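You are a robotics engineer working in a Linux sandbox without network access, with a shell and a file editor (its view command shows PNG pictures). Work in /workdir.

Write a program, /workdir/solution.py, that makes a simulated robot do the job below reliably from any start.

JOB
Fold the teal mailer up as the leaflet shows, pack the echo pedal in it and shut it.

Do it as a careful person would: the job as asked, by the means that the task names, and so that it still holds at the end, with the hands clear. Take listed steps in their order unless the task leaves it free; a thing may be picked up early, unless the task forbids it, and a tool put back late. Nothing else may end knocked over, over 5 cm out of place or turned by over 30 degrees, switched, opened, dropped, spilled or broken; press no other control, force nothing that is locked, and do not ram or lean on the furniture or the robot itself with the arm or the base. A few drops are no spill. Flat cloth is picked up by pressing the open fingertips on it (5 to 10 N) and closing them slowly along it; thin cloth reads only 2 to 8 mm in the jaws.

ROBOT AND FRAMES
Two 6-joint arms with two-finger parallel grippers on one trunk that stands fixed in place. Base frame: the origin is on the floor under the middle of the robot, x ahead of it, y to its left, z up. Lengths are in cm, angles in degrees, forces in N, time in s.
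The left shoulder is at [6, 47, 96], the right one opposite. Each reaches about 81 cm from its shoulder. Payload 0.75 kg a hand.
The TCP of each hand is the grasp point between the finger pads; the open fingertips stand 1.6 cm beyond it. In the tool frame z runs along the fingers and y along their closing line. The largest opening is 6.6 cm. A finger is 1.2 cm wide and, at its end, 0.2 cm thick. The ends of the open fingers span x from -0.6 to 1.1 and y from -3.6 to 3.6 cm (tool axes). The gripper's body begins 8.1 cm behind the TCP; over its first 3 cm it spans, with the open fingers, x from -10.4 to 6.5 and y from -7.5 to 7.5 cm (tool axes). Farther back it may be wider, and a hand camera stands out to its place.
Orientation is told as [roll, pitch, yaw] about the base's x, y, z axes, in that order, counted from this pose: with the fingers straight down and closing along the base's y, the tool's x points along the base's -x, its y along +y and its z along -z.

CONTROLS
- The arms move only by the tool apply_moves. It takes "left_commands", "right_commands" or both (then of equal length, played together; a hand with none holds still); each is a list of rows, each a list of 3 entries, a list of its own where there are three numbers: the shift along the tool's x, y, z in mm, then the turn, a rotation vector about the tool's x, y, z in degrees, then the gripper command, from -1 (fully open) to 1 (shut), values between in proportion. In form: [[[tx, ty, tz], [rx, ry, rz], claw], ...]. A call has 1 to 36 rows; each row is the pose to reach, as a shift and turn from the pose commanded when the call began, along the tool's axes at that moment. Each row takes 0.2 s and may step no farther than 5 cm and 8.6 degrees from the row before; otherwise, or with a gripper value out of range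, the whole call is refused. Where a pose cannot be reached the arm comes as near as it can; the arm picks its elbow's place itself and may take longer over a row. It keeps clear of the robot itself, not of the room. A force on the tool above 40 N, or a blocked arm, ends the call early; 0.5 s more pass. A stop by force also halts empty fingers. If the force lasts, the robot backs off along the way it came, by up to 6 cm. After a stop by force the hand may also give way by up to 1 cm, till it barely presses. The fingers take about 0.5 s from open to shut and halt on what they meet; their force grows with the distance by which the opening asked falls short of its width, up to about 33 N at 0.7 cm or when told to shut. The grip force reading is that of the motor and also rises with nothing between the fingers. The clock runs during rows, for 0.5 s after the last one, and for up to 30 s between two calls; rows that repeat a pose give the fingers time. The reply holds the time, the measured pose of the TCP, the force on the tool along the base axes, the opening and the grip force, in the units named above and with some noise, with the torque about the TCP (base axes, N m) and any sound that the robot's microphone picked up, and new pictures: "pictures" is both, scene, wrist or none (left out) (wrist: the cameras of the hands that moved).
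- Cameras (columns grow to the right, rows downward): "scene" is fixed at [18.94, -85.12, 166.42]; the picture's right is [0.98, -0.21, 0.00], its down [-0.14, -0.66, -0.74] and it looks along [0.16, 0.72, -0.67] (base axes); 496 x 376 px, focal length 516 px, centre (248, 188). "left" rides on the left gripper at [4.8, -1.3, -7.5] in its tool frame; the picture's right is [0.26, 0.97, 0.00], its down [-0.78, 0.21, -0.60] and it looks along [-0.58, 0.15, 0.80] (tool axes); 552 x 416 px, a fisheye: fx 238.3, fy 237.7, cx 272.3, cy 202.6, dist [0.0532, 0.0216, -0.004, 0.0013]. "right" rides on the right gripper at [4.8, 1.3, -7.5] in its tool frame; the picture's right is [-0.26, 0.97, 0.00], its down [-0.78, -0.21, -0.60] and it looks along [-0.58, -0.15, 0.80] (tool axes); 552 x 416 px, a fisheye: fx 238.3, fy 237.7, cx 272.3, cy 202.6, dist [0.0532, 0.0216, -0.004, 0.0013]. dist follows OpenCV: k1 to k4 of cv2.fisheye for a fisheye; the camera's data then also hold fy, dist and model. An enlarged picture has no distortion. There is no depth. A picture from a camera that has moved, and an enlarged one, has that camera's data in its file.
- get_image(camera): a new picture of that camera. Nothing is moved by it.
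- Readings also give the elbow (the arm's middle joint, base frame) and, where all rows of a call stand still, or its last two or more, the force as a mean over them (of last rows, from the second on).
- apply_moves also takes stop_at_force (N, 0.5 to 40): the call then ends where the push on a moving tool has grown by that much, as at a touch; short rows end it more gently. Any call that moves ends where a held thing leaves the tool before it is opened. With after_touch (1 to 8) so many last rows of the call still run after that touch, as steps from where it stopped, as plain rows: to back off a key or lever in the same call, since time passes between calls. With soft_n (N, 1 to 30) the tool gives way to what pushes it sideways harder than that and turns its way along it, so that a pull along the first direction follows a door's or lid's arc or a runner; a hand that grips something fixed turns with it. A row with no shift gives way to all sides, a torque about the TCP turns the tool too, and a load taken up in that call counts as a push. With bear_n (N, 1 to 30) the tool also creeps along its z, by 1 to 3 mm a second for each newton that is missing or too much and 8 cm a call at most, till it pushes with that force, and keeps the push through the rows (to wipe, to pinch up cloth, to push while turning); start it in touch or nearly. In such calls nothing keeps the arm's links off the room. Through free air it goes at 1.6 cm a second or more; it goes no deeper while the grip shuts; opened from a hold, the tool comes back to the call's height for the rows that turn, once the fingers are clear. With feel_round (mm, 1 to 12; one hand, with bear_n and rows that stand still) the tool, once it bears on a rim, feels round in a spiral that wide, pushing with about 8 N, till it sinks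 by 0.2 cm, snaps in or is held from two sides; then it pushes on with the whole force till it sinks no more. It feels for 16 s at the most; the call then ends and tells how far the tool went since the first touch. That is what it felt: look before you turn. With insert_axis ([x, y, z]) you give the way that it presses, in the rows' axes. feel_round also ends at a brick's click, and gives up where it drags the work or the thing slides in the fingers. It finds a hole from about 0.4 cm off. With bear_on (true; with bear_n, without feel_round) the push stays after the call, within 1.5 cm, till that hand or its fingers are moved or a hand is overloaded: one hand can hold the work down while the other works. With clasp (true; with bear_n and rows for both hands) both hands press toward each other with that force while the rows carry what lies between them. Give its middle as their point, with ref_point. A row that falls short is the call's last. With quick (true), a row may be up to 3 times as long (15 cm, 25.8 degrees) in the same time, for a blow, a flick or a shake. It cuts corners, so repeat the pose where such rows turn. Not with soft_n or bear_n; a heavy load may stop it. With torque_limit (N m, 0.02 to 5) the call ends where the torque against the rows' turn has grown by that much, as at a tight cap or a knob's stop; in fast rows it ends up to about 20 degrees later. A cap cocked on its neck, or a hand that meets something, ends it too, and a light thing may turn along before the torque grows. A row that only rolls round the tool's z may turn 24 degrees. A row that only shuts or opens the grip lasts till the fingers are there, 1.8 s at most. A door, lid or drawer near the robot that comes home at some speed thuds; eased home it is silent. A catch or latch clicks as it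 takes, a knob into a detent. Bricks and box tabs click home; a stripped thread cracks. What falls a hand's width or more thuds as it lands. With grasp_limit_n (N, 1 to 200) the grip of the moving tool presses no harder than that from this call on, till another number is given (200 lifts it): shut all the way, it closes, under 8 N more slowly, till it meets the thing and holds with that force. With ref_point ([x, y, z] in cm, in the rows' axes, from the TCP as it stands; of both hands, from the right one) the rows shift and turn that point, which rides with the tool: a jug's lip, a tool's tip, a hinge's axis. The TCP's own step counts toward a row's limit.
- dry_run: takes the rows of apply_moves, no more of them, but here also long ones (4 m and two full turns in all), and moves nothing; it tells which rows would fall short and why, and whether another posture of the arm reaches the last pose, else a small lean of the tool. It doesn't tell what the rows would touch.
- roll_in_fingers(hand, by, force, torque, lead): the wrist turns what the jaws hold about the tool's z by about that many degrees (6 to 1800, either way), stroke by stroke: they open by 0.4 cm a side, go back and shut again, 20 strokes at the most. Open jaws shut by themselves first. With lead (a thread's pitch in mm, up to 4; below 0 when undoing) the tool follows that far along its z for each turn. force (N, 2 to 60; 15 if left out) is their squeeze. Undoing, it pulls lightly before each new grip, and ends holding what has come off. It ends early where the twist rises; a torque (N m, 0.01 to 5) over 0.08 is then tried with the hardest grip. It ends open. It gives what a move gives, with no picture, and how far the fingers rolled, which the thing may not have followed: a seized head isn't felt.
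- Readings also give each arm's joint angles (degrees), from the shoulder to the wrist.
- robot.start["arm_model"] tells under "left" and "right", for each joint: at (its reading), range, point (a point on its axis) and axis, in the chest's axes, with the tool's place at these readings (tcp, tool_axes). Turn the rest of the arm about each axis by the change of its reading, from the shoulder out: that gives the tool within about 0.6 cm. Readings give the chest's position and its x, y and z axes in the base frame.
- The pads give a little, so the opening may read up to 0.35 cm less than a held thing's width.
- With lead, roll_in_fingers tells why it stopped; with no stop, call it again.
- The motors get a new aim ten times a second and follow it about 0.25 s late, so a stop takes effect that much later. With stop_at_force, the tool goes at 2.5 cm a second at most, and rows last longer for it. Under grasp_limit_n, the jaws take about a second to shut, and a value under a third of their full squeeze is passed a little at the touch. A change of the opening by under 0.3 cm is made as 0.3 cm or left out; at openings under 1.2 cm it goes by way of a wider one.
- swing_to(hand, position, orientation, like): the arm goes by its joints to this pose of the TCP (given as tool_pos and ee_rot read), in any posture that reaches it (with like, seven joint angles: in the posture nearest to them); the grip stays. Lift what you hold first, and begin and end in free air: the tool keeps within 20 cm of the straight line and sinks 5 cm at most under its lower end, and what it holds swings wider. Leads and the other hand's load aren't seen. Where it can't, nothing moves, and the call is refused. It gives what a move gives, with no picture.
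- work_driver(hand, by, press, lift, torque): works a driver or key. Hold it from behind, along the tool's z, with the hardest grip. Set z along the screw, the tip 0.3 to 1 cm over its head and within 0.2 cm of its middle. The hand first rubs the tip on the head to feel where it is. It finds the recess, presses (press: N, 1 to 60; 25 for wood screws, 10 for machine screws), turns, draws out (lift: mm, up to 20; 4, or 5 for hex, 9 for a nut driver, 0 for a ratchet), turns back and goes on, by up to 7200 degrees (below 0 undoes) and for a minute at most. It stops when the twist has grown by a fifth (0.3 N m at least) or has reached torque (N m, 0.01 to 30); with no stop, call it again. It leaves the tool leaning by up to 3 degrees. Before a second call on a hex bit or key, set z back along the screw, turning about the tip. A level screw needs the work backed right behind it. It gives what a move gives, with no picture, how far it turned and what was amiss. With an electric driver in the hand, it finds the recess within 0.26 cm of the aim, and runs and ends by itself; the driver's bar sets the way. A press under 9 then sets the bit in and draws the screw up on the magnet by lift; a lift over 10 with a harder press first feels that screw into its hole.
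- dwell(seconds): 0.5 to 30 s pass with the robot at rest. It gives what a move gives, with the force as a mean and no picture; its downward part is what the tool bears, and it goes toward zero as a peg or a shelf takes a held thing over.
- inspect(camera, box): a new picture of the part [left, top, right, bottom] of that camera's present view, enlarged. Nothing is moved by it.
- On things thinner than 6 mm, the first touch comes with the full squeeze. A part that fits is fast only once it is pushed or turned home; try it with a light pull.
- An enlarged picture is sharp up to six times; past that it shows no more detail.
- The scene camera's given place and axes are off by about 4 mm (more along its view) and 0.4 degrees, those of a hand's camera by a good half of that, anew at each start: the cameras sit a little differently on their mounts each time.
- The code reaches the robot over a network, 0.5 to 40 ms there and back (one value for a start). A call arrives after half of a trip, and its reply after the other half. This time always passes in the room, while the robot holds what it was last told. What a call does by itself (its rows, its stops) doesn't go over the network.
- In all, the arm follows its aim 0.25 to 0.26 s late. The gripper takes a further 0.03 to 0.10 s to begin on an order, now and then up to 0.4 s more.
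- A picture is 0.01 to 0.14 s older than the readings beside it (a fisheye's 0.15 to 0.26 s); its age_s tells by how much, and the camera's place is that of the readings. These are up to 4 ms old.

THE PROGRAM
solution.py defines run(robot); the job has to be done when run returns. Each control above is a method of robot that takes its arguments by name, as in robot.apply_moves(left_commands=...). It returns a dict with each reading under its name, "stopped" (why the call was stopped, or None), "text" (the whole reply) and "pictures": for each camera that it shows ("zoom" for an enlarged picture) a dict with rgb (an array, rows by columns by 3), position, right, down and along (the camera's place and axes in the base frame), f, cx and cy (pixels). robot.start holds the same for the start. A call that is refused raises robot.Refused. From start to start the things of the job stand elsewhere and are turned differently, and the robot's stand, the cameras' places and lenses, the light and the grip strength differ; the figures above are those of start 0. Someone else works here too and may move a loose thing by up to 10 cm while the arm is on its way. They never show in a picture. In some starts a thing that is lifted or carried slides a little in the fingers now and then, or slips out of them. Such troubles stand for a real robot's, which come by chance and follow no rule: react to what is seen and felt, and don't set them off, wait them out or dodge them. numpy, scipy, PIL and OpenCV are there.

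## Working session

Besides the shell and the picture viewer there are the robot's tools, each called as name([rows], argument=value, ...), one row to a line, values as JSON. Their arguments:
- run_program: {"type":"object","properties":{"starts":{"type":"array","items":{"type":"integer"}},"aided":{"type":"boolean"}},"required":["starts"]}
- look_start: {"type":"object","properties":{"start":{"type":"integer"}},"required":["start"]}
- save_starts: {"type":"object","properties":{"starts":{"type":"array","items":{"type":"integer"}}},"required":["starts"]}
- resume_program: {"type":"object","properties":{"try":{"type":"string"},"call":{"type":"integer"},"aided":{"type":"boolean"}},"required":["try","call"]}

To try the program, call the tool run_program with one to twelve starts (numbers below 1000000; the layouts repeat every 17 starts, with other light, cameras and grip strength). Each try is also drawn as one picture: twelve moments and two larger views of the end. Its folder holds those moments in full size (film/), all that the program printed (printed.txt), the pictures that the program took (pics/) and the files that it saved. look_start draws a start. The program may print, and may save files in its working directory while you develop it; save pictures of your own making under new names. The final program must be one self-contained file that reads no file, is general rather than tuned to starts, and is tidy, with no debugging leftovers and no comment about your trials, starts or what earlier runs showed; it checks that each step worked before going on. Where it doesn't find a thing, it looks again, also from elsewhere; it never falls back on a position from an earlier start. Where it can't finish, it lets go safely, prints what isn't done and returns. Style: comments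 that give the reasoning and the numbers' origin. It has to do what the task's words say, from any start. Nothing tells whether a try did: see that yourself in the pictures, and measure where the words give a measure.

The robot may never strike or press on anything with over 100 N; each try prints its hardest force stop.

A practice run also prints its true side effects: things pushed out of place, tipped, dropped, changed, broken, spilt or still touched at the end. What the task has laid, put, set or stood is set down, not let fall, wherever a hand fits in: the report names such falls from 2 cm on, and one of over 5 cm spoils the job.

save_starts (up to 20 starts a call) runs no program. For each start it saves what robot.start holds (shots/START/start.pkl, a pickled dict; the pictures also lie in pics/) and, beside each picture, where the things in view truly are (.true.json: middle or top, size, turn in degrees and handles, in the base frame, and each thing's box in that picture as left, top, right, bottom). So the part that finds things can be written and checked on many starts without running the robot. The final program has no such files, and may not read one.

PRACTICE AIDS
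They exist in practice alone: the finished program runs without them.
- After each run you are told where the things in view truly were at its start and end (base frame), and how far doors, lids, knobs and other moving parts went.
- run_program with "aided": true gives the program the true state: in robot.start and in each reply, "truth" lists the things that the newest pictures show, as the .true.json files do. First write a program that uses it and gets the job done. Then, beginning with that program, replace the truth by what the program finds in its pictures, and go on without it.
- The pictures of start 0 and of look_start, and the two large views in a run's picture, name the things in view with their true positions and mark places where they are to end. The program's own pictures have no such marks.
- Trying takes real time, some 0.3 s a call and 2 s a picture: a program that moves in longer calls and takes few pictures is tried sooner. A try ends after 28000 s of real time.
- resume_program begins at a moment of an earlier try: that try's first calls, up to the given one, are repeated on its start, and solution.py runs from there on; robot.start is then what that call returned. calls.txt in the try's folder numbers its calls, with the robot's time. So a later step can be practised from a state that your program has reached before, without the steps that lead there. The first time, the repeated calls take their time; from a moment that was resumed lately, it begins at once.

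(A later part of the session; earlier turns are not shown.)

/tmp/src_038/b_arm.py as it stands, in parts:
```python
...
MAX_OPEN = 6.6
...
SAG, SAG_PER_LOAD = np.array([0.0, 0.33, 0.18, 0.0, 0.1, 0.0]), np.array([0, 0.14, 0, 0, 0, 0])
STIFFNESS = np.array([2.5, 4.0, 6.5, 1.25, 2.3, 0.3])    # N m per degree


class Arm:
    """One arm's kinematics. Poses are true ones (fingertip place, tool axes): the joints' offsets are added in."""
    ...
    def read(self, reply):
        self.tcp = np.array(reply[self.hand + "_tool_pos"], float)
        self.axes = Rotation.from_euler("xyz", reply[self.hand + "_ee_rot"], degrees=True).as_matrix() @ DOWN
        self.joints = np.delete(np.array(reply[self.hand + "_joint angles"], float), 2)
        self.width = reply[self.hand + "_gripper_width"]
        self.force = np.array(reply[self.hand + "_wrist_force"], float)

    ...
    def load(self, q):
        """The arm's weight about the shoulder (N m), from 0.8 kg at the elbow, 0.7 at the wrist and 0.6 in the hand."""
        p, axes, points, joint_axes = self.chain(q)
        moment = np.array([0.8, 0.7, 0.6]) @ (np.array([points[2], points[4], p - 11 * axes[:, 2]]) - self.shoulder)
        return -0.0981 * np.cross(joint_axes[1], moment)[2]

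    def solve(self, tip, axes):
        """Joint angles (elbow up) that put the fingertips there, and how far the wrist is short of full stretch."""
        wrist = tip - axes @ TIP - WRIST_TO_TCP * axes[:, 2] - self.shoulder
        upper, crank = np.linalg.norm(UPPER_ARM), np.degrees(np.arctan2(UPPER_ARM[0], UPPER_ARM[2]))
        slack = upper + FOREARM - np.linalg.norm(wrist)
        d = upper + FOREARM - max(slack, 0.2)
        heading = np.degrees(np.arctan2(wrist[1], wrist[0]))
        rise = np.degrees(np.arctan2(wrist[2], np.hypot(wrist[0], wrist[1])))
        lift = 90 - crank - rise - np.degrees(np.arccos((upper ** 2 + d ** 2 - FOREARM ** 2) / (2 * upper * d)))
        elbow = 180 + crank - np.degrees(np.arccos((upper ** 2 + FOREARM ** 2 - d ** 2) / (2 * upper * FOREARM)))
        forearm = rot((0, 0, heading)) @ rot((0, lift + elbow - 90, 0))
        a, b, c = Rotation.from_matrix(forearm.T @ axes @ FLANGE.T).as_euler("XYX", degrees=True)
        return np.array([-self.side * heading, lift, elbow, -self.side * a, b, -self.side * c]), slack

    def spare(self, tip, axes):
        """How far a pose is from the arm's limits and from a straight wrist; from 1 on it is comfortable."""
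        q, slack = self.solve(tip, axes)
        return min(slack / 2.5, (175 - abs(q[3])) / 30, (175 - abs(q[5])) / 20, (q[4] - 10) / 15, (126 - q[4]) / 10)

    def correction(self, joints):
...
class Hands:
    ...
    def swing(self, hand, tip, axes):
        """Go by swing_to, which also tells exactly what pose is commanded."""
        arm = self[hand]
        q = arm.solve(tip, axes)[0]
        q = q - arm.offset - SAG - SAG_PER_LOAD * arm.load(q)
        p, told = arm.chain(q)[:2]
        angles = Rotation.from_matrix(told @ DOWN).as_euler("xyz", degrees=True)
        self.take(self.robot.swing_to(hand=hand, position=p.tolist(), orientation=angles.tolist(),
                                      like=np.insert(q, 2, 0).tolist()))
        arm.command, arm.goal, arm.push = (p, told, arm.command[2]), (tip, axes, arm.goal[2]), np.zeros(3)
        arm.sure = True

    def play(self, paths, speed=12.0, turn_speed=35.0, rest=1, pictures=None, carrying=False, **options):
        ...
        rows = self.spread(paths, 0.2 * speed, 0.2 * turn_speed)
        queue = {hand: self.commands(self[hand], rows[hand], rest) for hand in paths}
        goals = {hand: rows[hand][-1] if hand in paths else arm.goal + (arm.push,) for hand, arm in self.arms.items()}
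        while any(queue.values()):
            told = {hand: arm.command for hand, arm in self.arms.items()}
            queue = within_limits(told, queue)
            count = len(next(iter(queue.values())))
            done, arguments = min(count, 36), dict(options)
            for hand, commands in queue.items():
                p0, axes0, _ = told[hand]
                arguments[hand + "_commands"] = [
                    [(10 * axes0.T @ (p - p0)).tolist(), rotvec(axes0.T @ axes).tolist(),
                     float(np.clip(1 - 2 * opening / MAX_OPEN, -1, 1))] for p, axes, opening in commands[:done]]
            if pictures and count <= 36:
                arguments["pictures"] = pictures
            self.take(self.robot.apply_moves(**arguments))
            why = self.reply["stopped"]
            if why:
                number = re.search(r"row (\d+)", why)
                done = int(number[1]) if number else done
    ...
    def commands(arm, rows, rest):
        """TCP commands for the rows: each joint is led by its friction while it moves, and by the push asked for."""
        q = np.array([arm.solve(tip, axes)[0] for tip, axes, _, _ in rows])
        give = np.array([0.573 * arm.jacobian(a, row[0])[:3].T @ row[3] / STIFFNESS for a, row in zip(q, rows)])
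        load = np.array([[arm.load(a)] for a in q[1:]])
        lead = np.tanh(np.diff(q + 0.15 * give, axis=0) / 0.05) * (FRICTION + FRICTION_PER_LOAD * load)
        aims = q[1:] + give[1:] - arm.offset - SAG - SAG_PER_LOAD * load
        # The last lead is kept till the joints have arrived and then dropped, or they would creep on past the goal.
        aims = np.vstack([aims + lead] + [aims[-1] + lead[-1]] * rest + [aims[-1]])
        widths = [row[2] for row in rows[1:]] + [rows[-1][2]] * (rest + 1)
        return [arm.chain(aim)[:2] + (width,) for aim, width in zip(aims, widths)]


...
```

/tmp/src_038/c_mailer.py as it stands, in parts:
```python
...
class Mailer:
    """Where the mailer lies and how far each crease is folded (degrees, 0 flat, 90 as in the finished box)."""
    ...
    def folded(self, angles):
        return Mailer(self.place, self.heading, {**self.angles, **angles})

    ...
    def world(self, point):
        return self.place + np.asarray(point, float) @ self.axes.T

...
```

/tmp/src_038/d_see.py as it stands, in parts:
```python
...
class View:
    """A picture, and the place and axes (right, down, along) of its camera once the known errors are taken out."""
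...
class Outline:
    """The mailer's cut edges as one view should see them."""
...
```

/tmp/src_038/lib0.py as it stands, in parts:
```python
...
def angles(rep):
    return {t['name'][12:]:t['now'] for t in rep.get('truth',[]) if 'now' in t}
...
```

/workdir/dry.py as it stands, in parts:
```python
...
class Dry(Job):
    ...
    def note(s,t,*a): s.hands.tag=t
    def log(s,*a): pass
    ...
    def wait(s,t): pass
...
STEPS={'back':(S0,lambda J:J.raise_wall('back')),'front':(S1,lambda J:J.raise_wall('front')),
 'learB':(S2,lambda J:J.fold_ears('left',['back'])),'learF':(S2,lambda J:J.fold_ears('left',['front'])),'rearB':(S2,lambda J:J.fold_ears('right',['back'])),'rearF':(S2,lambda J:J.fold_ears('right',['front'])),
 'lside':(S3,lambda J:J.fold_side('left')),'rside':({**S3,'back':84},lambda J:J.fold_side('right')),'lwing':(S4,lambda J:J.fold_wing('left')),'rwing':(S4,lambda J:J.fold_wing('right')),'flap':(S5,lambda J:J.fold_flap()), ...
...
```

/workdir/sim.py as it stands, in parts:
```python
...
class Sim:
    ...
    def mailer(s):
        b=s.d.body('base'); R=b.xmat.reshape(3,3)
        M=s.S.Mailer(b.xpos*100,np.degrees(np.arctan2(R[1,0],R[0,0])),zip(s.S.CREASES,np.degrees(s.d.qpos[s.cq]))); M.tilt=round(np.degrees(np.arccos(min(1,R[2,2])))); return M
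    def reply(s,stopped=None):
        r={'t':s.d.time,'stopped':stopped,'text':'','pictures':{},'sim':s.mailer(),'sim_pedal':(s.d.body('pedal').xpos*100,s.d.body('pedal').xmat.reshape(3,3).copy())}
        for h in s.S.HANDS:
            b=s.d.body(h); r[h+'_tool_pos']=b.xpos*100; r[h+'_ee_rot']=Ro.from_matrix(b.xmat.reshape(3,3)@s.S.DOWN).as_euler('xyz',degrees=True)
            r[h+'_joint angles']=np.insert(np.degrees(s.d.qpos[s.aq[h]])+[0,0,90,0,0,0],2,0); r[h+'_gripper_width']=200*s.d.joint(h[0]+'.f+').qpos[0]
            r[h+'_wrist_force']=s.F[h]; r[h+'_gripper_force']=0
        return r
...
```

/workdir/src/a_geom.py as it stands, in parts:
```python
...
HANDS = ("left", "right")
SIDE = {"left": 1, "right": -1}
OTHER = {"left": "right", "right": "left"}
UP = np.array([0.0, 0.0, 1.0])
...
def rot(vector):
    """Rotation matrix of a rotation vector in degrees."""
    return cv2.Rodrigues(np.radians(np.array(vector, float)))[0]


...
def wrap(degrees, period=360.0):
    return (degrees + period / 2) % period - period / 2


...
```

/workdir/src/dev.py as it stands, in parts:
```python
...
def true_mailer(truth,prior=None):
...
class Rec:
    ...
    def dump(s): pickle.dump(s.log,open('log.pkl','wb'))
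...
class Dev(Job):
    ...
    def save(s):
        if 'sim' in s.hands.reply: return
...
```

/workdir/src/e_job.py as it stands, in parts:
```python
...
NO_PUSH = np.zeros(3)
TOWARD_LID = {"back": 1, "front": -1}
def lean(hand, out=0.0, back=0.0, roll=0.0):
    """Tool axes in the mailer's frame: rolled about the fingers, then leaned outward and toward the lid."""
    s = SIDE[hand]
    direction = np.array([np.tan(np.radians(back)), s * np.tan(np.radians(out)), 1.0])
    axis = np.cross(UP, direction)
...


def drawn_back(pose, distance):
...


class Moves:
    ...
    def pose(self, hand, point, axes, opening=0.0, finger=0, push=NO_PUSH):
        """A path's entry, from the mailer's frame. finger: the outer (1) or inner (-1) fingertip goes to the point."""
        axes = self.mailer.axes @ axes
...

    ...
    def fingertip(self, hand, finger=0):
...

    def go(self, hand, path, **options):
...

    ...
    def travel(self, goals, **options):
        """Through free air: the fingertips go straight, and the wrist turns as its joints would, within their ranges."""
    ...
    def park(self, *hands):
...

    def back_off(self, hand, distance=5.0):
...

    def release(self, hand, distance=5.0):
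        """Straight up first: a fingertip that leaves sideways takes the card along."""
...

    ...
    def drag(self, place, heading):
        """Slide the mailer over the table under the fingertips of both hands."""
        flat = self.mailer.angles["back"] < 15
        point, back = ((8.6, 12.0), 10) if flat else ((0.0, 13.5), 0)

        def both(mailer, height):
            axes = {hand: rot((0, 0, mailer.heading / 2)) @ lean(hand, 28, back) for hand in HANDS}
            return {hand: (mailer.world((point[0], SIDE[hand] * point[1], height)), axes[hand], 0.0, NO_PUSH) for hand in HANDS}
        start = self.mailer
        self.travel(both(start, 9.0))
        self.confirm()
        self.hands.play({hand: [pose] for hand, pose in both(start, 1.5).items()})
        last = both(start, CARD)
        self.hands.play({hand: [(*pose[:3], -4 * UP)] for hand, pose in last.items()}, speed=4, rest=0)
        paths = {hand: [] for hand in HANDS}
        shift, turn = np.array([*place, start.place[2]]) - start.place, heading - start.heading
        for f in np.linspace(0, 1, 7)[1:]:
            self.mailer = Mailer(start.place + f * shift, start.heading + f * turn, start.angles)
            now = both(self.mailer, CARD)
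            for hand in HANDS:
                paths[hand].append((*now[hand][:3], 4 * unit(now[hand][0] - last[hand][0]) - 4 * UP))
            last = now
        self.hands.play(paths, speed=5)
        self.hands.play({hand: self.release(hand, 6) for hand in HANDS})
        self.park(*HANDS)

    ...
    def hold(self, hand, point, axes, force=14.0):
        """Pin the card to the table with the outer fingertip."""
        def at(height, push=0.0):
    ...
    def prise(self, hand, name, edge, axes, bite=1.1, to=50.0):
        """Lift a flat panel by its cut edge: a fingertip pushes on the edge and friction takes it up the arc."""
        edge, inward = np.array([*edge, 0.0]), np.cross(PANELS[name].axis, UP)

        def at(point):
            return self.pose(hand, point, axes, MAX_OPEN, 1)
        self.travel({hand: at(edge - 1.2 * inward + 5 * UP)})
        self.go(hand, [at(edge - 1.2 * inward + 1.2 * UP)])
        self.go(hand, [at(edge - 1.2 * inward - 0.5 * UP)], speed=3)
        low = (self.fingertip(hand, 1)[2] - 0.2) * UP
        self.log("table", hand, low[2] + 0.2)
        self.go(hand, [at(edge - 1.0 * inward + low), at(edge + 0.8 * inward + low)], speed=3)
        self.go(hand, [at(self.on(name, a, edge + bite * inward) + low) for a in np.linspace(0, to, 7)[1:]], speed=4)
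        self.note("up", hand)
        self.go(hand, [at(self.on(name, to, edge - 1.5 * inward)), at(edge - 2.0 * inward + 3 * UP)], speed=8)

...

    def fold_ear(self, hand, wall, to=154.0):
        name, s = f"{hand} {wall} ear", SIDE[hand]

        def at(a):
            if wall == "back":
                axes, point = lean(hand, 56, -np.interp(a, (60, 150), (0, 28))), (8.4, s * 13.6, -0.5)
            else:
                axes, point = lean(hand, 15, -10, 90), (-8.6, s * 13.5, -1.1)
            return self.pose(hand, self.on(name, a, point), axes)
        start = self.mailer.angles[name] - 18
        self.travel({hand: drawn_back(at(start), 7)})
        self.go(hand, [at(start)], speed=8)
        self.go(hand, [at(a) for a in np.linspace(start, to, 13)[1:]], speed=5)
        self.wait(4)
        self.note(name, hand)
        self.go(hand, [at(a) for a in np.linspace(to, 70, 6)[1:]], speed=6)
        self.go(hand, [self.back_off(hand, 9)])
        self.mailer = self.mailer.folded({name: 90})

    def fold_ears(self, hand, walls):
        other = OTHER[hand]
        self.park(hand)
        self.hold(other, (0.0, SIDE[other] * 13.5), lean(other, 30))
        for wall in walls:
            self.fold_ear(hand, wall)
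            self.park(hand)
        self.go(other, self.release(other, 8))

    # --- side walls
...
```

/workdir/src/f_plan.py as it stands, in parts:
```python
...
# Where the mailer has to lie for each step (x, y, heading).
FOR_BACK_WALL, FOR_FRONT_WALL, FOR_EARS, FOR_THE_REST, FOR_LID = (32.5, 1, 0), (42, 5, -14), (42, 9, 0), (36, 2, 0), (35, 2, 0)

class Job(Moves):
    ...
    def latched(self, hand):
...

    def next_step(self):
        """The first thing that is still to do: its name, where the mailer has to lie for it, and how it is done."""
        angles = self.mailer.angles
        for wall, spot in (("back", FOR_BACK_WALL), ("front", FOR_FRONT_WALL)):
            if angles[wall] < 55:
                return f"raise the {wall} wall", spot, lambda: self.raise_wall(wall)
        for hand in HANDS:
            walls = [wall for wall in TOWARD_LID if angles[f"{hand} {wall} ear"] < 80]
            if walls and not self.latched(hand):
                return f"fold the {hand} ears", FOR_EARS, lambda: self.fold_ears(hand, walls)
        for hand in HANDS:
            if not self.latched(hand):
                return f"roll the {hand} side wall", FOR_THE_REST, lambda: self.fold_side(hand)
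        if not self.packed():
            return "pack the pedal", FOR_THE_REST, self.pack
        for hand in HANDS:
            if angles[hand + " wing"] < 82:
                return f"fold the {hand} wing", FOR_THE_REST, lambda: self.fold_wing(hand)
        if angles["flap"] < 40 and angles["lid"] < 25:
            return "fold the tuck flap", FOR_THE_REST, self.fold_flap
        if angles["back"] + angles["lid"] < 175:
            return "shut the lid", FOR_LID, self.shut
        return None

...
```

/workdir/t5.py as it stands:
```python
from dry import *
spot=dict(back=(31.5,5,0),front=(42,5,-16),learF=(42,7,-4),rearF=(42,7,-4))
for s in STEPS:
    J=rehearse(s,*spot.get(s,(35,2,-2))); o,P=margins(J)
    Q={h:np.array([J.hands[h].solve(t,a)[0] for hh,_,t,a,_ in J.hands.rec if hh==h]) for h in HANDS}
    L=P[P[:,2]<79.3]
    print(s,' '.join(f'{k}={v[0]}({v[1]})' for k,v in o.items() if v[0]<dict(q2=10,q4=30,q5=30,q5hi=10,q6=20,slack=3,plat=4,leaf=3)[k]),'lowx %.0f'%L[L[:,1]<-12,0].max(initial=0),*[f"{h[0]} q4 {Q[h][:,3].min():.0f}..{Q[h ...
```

```bash
cd /workdir && cp -r src /tmp/src_039 && python3 - <<'E'
def sub(f,a,b):
    s=open(f).read(); assert s.count(a)==1,(f,a,s.count(a)); open(f,'w').write(s.replace(a,b))
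B='src/b_arm.py'
sub(B,'''STIFFNESS = np.array([2.5, 4.0, 6.5, 1.25, 2.3, 0.3])    # N m per degree
''','''STIFFNESS = np.array([2.5, 4.0, 6.5, 1.25, 2.3, 0.3])    # N m per degree
LOWEST, HIGHEST = np.array([[-175, -104, 2, -175, -105, -175], [175, 70, 178, 175, 126, 175]])   # the joints' ranges
''')
sub(B,'''        return np.array([-self.side * heading, lift, elbow, -self.side * a, b, -self.side * c]), slack
''','''        # The rolls are counted so that a pose just beyond their upper end doesn't come out at the lower one.
        rolls = wrap(-self.side * np.array([a, c]) - 15) + 15
        return np.array([-self.side * heading, lift, elbow, rolls[0], b, rolls[1]]), slack
''')
sub(B,'''        return min(slack / 2.5, (175 - abs(q[3])) / 30, (175 - abs(q[5])) / 20, (q[4] - 10) / 15, (126 - q[4]) / 10)
''','''        return min(slack / 2.5, (q[4] - 10) / 15, *np.minimum(q - LOWEST, HIGHEST - q) / (10, 8, 5, 30, 10, 20))
''')
sub(B,'''        q = q - arm.offset - SAG - SAG_PER_LOAD * arm.load(q)
''','''        q = np.clip(q - arm.offset - SAG - SAG_PER_LOAD * arm.load(q), LOWEST + 1, HIGHEST - 1)
''')
sub(B,'''        widths = [row''','''        aims = np.clip(aims, LOWEST + 0.5, HIGHEST - 0.5)
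        widths = [row''')
sub(B,'''                for hand, commands in queue.items():
                    self[hand].command = commands[done - 1]
''','''                for hand, commands in queue.items():
                    self[hand].command = commands[done - 1]
                    self[hand].sure &= f"{hand} hand out of reach" not in self.reply["text"]
''')
J='src/e_job.py'
sub(J,'''        flat = self.mailer.angles["back"] < 15
        point, back = ((8.6, 12.0), 10) if flat else ((0.0, 13.5), 0)

        def both(mailer, height):
            axes = {hand: rot((0, 0, mailer.heading / 2)) @ lean(hand, 28, back) for hand in HANDS}
            return {hand: (mailer.world((point[0], SIDE[hand] * point[1], height)), axes[hand], 0.0, NO_PUSH) for hand in HANDS}
        start = self.mailer
''','''        start = self.mailer
        end = Mailer([*place, start.place[2]], heading, start.angles)

        def pressing(hand, mailer, height, u, v, back):
            axes = rot((0, 0, mailer.heading / 2)) @ lean(hand, 28, back)
            return mailer.world((u, SIDE[hand] * v, height)), axes, 0.0, NO_PUSH

        def ease(hand, way):
            poses = [pressing(hand, mailer, height, *way)[:2] for mailer in (start, end) for height in (0, 9)]
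            return min(0.8, *(min(self.hands[hand].spare(*pose), (pose[0][0] - 24) / 4) for pose in poses))
        ways = [(8.6, 12.0, 10)] * (start.angles["back"] < 15) + [(0.0, 13.5, back) for back in (0, 10, -10, -20)]
        way = {hand: max(ways, key=lambda way: ease(hand, way)) for hand in HANDS}

        def both(mailer, height):
            return {hand: pressing(hand, mailer, height, *way[hand]) for hand in HANDS}
''')
sub(J,'''        shift, turn = np.array([*place, start.place[2]]) - start.place, heading - start.heading
        for f in np.linspace(0, 1, 7)[1:]:
            self.mailer = Mailer(start.place + f * shift, start.heading + f * turn, start.angles)
''','''        for f in np.linspace(0, 1, 7)[1:]:
            self.mailer = Mailer(start.place + f * (end.place - start.place), start.heading + f * (heading - start.heading),
                                 start.angles)
''')
sub(J,'''        def at(point):
            return self.pose(hand, point, axes, MAX_OPEN, 1)
''','''        def at(point, press=0.0):
            return self.pose(hand, point, axes, MAX_OPEN, 1, -press * UP)
''')
sub(J,'''        self.go(hand, [at(edge - 1.2 * inward - 0.5 * UP)], speed=3)
''','''        for depth in (0.0, 0.25, 0.5):
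            self.go(hand, [at(edge - 1.2 * inward - depth * UP, 4)], speed=3)
            self.log("touch", depth, self.fingertip(hand, 1)[2], self.hands[hand].force)
            if self.fingertip(hand, 1)[2] > 0.15 - depth and self.hands[hand].force[2] > 7:
                break
''')
sub(J,'''    def fold_ear(self, hand, wall, to=154.0):
        name, s = f"{hand} {wall} ear", SIDE[hand]
''','''    def fold_ear(self, hand, wall, to=154.0):
        name, s, other = f"{hand} {wall} ear", SIDE[hand], OTHER[hand]
''')
sub(J,'''        start = self.mailer.angles[name] - 18
        self.travel({hand: drawn_back(at(start), 7)})
        self.go(hand, [at(start)], speed=8)
        self.go(hand, [at(a) for a in np.linspace(start, to, 13)[1:]], speed=5)
        self.wait(4)
        self.note(name, hand)
        self.go(hand, [at(a) for a in np.linspace(to, 70, 6)[1:]], speed=6)
        self.go(hand, [self.back_off(hand, 9)])
        self.mailer = self.mailer.folded({name: 90})

    def fold_ears(self, hand, walls):
        other = OTHER[hand]
        self.park(hand)
        self.hold(other, (0.0, SIDE[other] * 13.5), lean(other, 30))
        for wall in walls:
            self.fold_ear(hand, wall)
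            self.park(hand)
        self.go(other, self.release(other, 8))
''','''        start = self.mailer.angles[name] - 18
        self.park(hand)
        self.hold(other, (0.0, -s * 13.5), lean(other, 30))
        self.travel({hand: drawn_back(at(start), 7)})
        self.go(hand, [at(start)], speed=8)
        self.go(hand, [at(a) for a in np.linspace(start, to, 13)[1:]], speed=5)
        self.wait(4)
        self.note(name, hand)
        self.go(hand, [at(a) for a in np.linspace(to, 70, 6)[1:]], speed=6)
        self.go(hand, [self.back_off(hand, 9)])
        self.mailer = self.mailer.folded({name: 88})
        self.park(hand)
        self.go(other, self.release(other, 8))
''')
P='src/f_plan.py'
sub(P,'FOR_BACK_WALL, FOR_FRONT_WALL, FOR_EARS, FOR_THE_REST, FOR_LID = (32.5, 1, 0), (42, 5, -14), (42, 9, 0), (36, 2, 0), (35, 2, 0)','FOR_BACK_WALL, FOR_FRONT_WALL, FOR_FRONT_EARS, FOR_THE_REST = (31.5, 5, 0), (42, 5, -16), (42, 7, -3), (35, 2, -1)')
sub(P,'"shut the lid", FOR_LID','"shut the lid", FOR_THE_REST')
sub(P,'''        for hand in HANDS:
            walls = [wall for wall in TOWARD_LID if angles[f"{hand} {wall} ear"] < 80]
            if walls and not self.latched(hand):
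                return f"fold the {hand} ears", FOR_EARS, lambda: self.fold_ears(hand, walls)
''','''        for (wall, spot), hand in itertools.product((("front", FOR_FRONT_EARS), ("back", FOR_THE_REST)), HANDS):
            if angles[f"{hand} {wall} ear"] < 75 and not self.latched(hand):
                return f"fold the {hand} {wall} ear", spot, lambda: self.fold_ear(hand, wall)
''')
sub('dry.py',"J.fold_ears('left',['back'])","J.fold_ear('left','back')");sub('dry.py',"J.fold_ears('left',['front'])","J.fold_ear('left','front')");sub('dry.py',"J.fold_ears('right',['back'])","J.fold_ear('right','back')");sub('dry.py',"J.fold_ears('right',['front'])","J.fold_ear('right','front')")
E
python3 t5.py | cut -c1-100; python3 - <<'E'
import pickle,glob,numpy as np
for d in sorted(glob.glob('/workdir/runs/039*')):
    L=pickle.load(open(d+'/log.pkl','rb')); import re
    N=open(d+'/notes.txt').read().split('\n')
    for k,l in enumerate(N):
        if l.startswith('table'):
            m=re.match(r'\s+(\d+) up',N[k+1]) or re.match(r'\s+(\d+) up',N[k+2])
            n=int(m[1]); r=L[n-3][2]; r0=L[n-4][2]; print(d[-7:],n,l[11:16],r['left_wrist_force'],r0['left_wrist_force'],N[k+1][:60])
E
```

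```text
back q6=8.2(l:up) lowx 0 l q4 37..144 q6 -69..167 r q4 22..46 q6 -21..36
front q4=23.5(l:up) leaf=1.1(l:folded) lowx 0 l q4 36..152 q6 -116..120 r q4 18..44 q6 -4..60
learB q5=24.5(r:) lowx 36 l q4 38..130 q6 -88..-0 r q4 34..61 q6 -11..15
learF q5=17.9(l:) lowx 43 l q4 12..40 q6 -38..119 r q4 30..44 q6 10..21
rearB q5=28.7(l:) lowx 45 l q4 38..61 q6 -20..2 r q4 33..142 q6 -91..13
rearF q5=27.9(r:) lowx 0 l q4 39..49 q6 -20..-11 r q4 -4..43 q6 -15..155
lside q5=25.0(r:) plat=3.2(r:) leaf=-0.9(l:raised) lowx 0 l q4 -19..100 q6 -71..71 r q4 25..32 q6 -5
rside q5=24.9(l:) plat=3.8(l:) lowx 34 l q4 31..39 q6 -72..-2 r q4 -18..112 q6 -75..76
lwing q5=28.5(l:) lowx 0 l q4 38..126 q6 -80..-0 r q4 33..40 q6 -64..10
rwing q5=22.3(r:) lowx 0 l q4 20..36 q6 -53..-2 r q4 33..141 q6 -87..13
flap q5=25.0(l:) plat=1.7(l:) lowx 0 l q4 -134..36 q6 -53..69 r q4 33..46 q6 -24..13
shut slack=1.6(l:) leaf=1.8(r:) lowx 49 l q4 -30..44 q6 -52..-0 r q4 33..62 q6 -25..13
_start0 28 0.207 [-7.2, 5.1, 8.5] [0.9, -0.1, -1.7]     28 up [32.8 1.3 h1] l.be41 l[0.6 0.9 0.3]F[-3 13 10] w6.
_start0 75 0.203 [-5.7, 3.5, 10.0] [3.9, -1.2, -1.9]     75 up l.fe42 l[0.4 1.1 0.4]F[-8 13 10] w6.60
start11 28 0.130 [-4.9, 6.7, 13.9] [0.4, -1.8, -1.3]     28 up l.be36 l[ 0.5 1.2 -0. ]F[-3 17 8] w6.60
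start11 62 0.131 [-7.2, 6.5, 13.8] [-2.0, -0.5, -0.1]     62 up l.fe49 w6.60
start14 28 0.054 [-0.9, 1.1, 3.7] [-1.7, 1.9, -0.5]     28 up l.be41 l[0.7 1.1 0.3]F[-2 12 8] w6.60
start14 62 0.015 [-7.0, 8.4, 14.8] [-3.4, 1.7, -1.3]     62 up l.fe50 w6.60
start16 36 0.184 [-4.3, 2.9, 0.6] [-1.2, 0.8, 0.0]     36 up [33.6 2.8 h-5] l[-1.  0.4 0.3]F[-3 2 -1] r[0.6 0.3
_start3 28 0.181 [-1.1, 4.4, 12.1] [1.4, -0.8, -1.2]     28 up l.be42 l[0.7 1. 0.4]F[-1 11 9] w6.59
_start3 62 0.161 [-1.6, 6.6, 16.8] [1.0, -0.5, -1.8]     62 up l.fe50 w6.59
_start5 28 0.120 [-6.5, 5.1, 8.6] [-4.4, 2.5, -0.6]     28 up l.be5 w6.60
_start5 50 0.123 [0.4, 1.7, 7.2] [-2.4, 1.2, -1.1]     50 up l.be47 w6.53
_start5 84 0.126 [-7.7, 7.2, 15.8] [-1.4, 0.2, 0.5]     84 up l.fe49 w6.60
_start7 28 0.250 [-7.1, 7.4, 13.3] [0.6, -1.0, -1.1]     28 up l.be43 l[0.7 0.9 0.5]F[-2 12 9] w6.60
_start7 62 0.236 [-6.3, 9.2, 15.3] [1.3, 0.1, -0.3]     62 up l.fe51 w6.60
_start8 28 0.255 [-5.7, 6.7, 15.5] [0.3, 0.5, -1.7]     28 up [32.9 0.5 h2] l.be38 l[0.6 0.9 0.1]F[-3 14 9] w6.6
_start8 62 0.252 [-7.7, 10.8, 19.3] [-0.5, 1.0, -0.1]     62 up l.fe50 w6.61
```

```bash
cd /workdir && cat > ed.py <<'E'
def sub(f,a,b):
    s=open(f).read(); assert s.count(a)==1,(f,a,s.count(a)); open(f,'w').write(s.replace(a,b))
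E
python3 - <<'E'
from ed import sub
J='src/e_job.py'
sub(J,'''        def at(point, press=0.0):
            return self.pose(hand, point, axes, MAX_OPEN, 1, -press * UP)
''','''        def at(point):
            return self.pose(hand, point, axes, MAX_OPEN, 1)
''')
sub(J,'''        for depth in (0.0, 0.25, 0.5):
            self.go(hand, [at(edge - 1.2 * inward - depth * UP, 4)], speed=3)
            self.log("touch", depth, self.fingertip(hand, 1)[2], self.hands[hand].force)
            if self.fingertip(hand, 1)[2] > 0.15 - depth and self.hands[hand].force[2] > 7:
                break
''','''        self.go(hand, [at(edge - 1.2 * inward - 0.5 * UP)], speed=3)
''')
E
cat > vd.py <<'E'
"""vision data set: pictures with calibrated views and truth from aided runs"""
import glob,pickle,sys,json,os,time,numpy as np
from PIL import Image
_cwd=os.getcwd(); os.chdir('/tmp')
exec(''.join(open(f).read() for f in sorted(glob.glob('/workdir/src/[a-z]_*.py')))+open('/workdir/src/dev.py').read())
os.chdir(_cwd)
def loadlog(run):
    if os.path.exists(run+'/log2.pkl'): return pickle.load(open(run+'/log2.pkl','rb'))
    log=pickle.load(open(run+'/log.pkl','rb')); files={}
    for f in sorted(glob.glob(run+'/pics/*.png'),key=lambda s:int(s.split('/')[-1].split('_')[0])): files.setdefault(f.split('_')[-1][:-4],[]).append(f)
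    for n,a,rep in log:
        for c,p in (rep.get('pictures') or {}).items():
            fs=files.get(c,[])
            while fs:
                f=fs.pop(0); j=json.load(open(f[:-4]+'.json'))
                if np.allclose(j['position'],p['position'],atol=.011) and abs(j['cx']-p['cx'])<.2 and abs(j.get('age_s',0)-p.get('age_s',0))<1e-3: p['file']=f; break
    pickle.dump(log,open(run+'/log2.pkl','wb')); return log
def rgbof(p): return dict(p,rgb=np.array(Image.open(p['file']).convert('RGB')))
class Run:
    def __init__(s,d):
        s.d=d; s.log=loadlog(d); s.marks=pickle.load(open(d+'/marks.pkl','rb'))
        s.cks={int(f.split('ck')[-1][:-4]):f for f in glob.glob(d+'/ck*.pkl')}
        s.J,arms,ms,_=pickle.load(open(s.cks[min(s.cks)],'rb'))
        s.arms={h:Arm(h,s.log[0][2]) for h in HANDS}
        for h in HANDS: s.arms[h].offset,s.arms[h].mount=arms[h]['offset'],arms[h]['mount']
        s.scene_error=s.J['scene_error']; s.bias=s.J['bias']; s.dh=s.J['dh']
    def views(s,i,cams=('left','right','scene')):
        r=s.log[i][2]; j=i
        while 'left_tool_pos' not in s.log[j][2]: j-=1
        for h in HANDS: s.arms[h].read(s.log[j][2])
        return [View(rgbof(r['pictures'][c]),s.arms.get(c),s.scene_error) for c in cams if c in r['pictures']]
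    def truth(s,i):
        prior=Mailer(*pickle.load(open(s.cks[max(k for k in s.cks if k<=i)],'rb'))[2][1])
        m=true_mailer(s.log[i][2]['truth'],prior); t=Mailer(m.place+s.bias,m.heading+s.dh,m.angles); t.seen=m.seen; t.tilt=m.tilt; return t
    def of(s,kind): return [(m[1],Mailer(*m[2])) for m in s.marks if m[0]==kind]
def draw(v,m,col=(255,0,0),im=None,scale=1):
    im=cv2.resize((255*(v.rgb/255)**.7).astype(np.uint8),None,fx=scale,fy=scale,interpolation=cv2.INTER_CUBIC) if im is None else im
    o=Outline(v,m)
    for p in o.pixels[o.seen]: cv2.circle(im,tuple(np.round((p+.5)*scale-.5).astype(int).tolist()),1 if scale>1 else 0,col,-1)
    return im
def sheet(ims,c,name='m1.png',scale=1):
    ims=[cv2.resize(i,None,fx=scale,fy=scale,interpolation=cv2.INTER_AREA) for i in ims]; h=max(i.shape[0] for i in ims); w=max(i.shape[1] for i in ims)
    S=np.zeros((h*((len(ims)+c-1)//c),w*c,3),np.uint8)
    for k,i in enumerate(ims): S[h*(k//c):h*(k//c)+i.shape[0],w*(k%c):w*(k%c)+i.shape[1]]=i
    Image.fromarray(S).save(name)
E
cat > t6.py <<'E'
from vd import *
ims=[]
for st,k in ((0,5),(3,8),(8,10),(11,13),(14,16),(5,14)):
    R=Run(f'runs/039_start{st}'); L=R.of('look'); i,e=L[min(k,len(L)-1)]
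    ims+=[v.rgb.astype(np.uint8) for v in R.views(i)]
sheet(ims[:9],3,'m1.png'); sheet(ims[9:],3,'m2.png')
E
python3 t6.py
```

```text
(no output)
```

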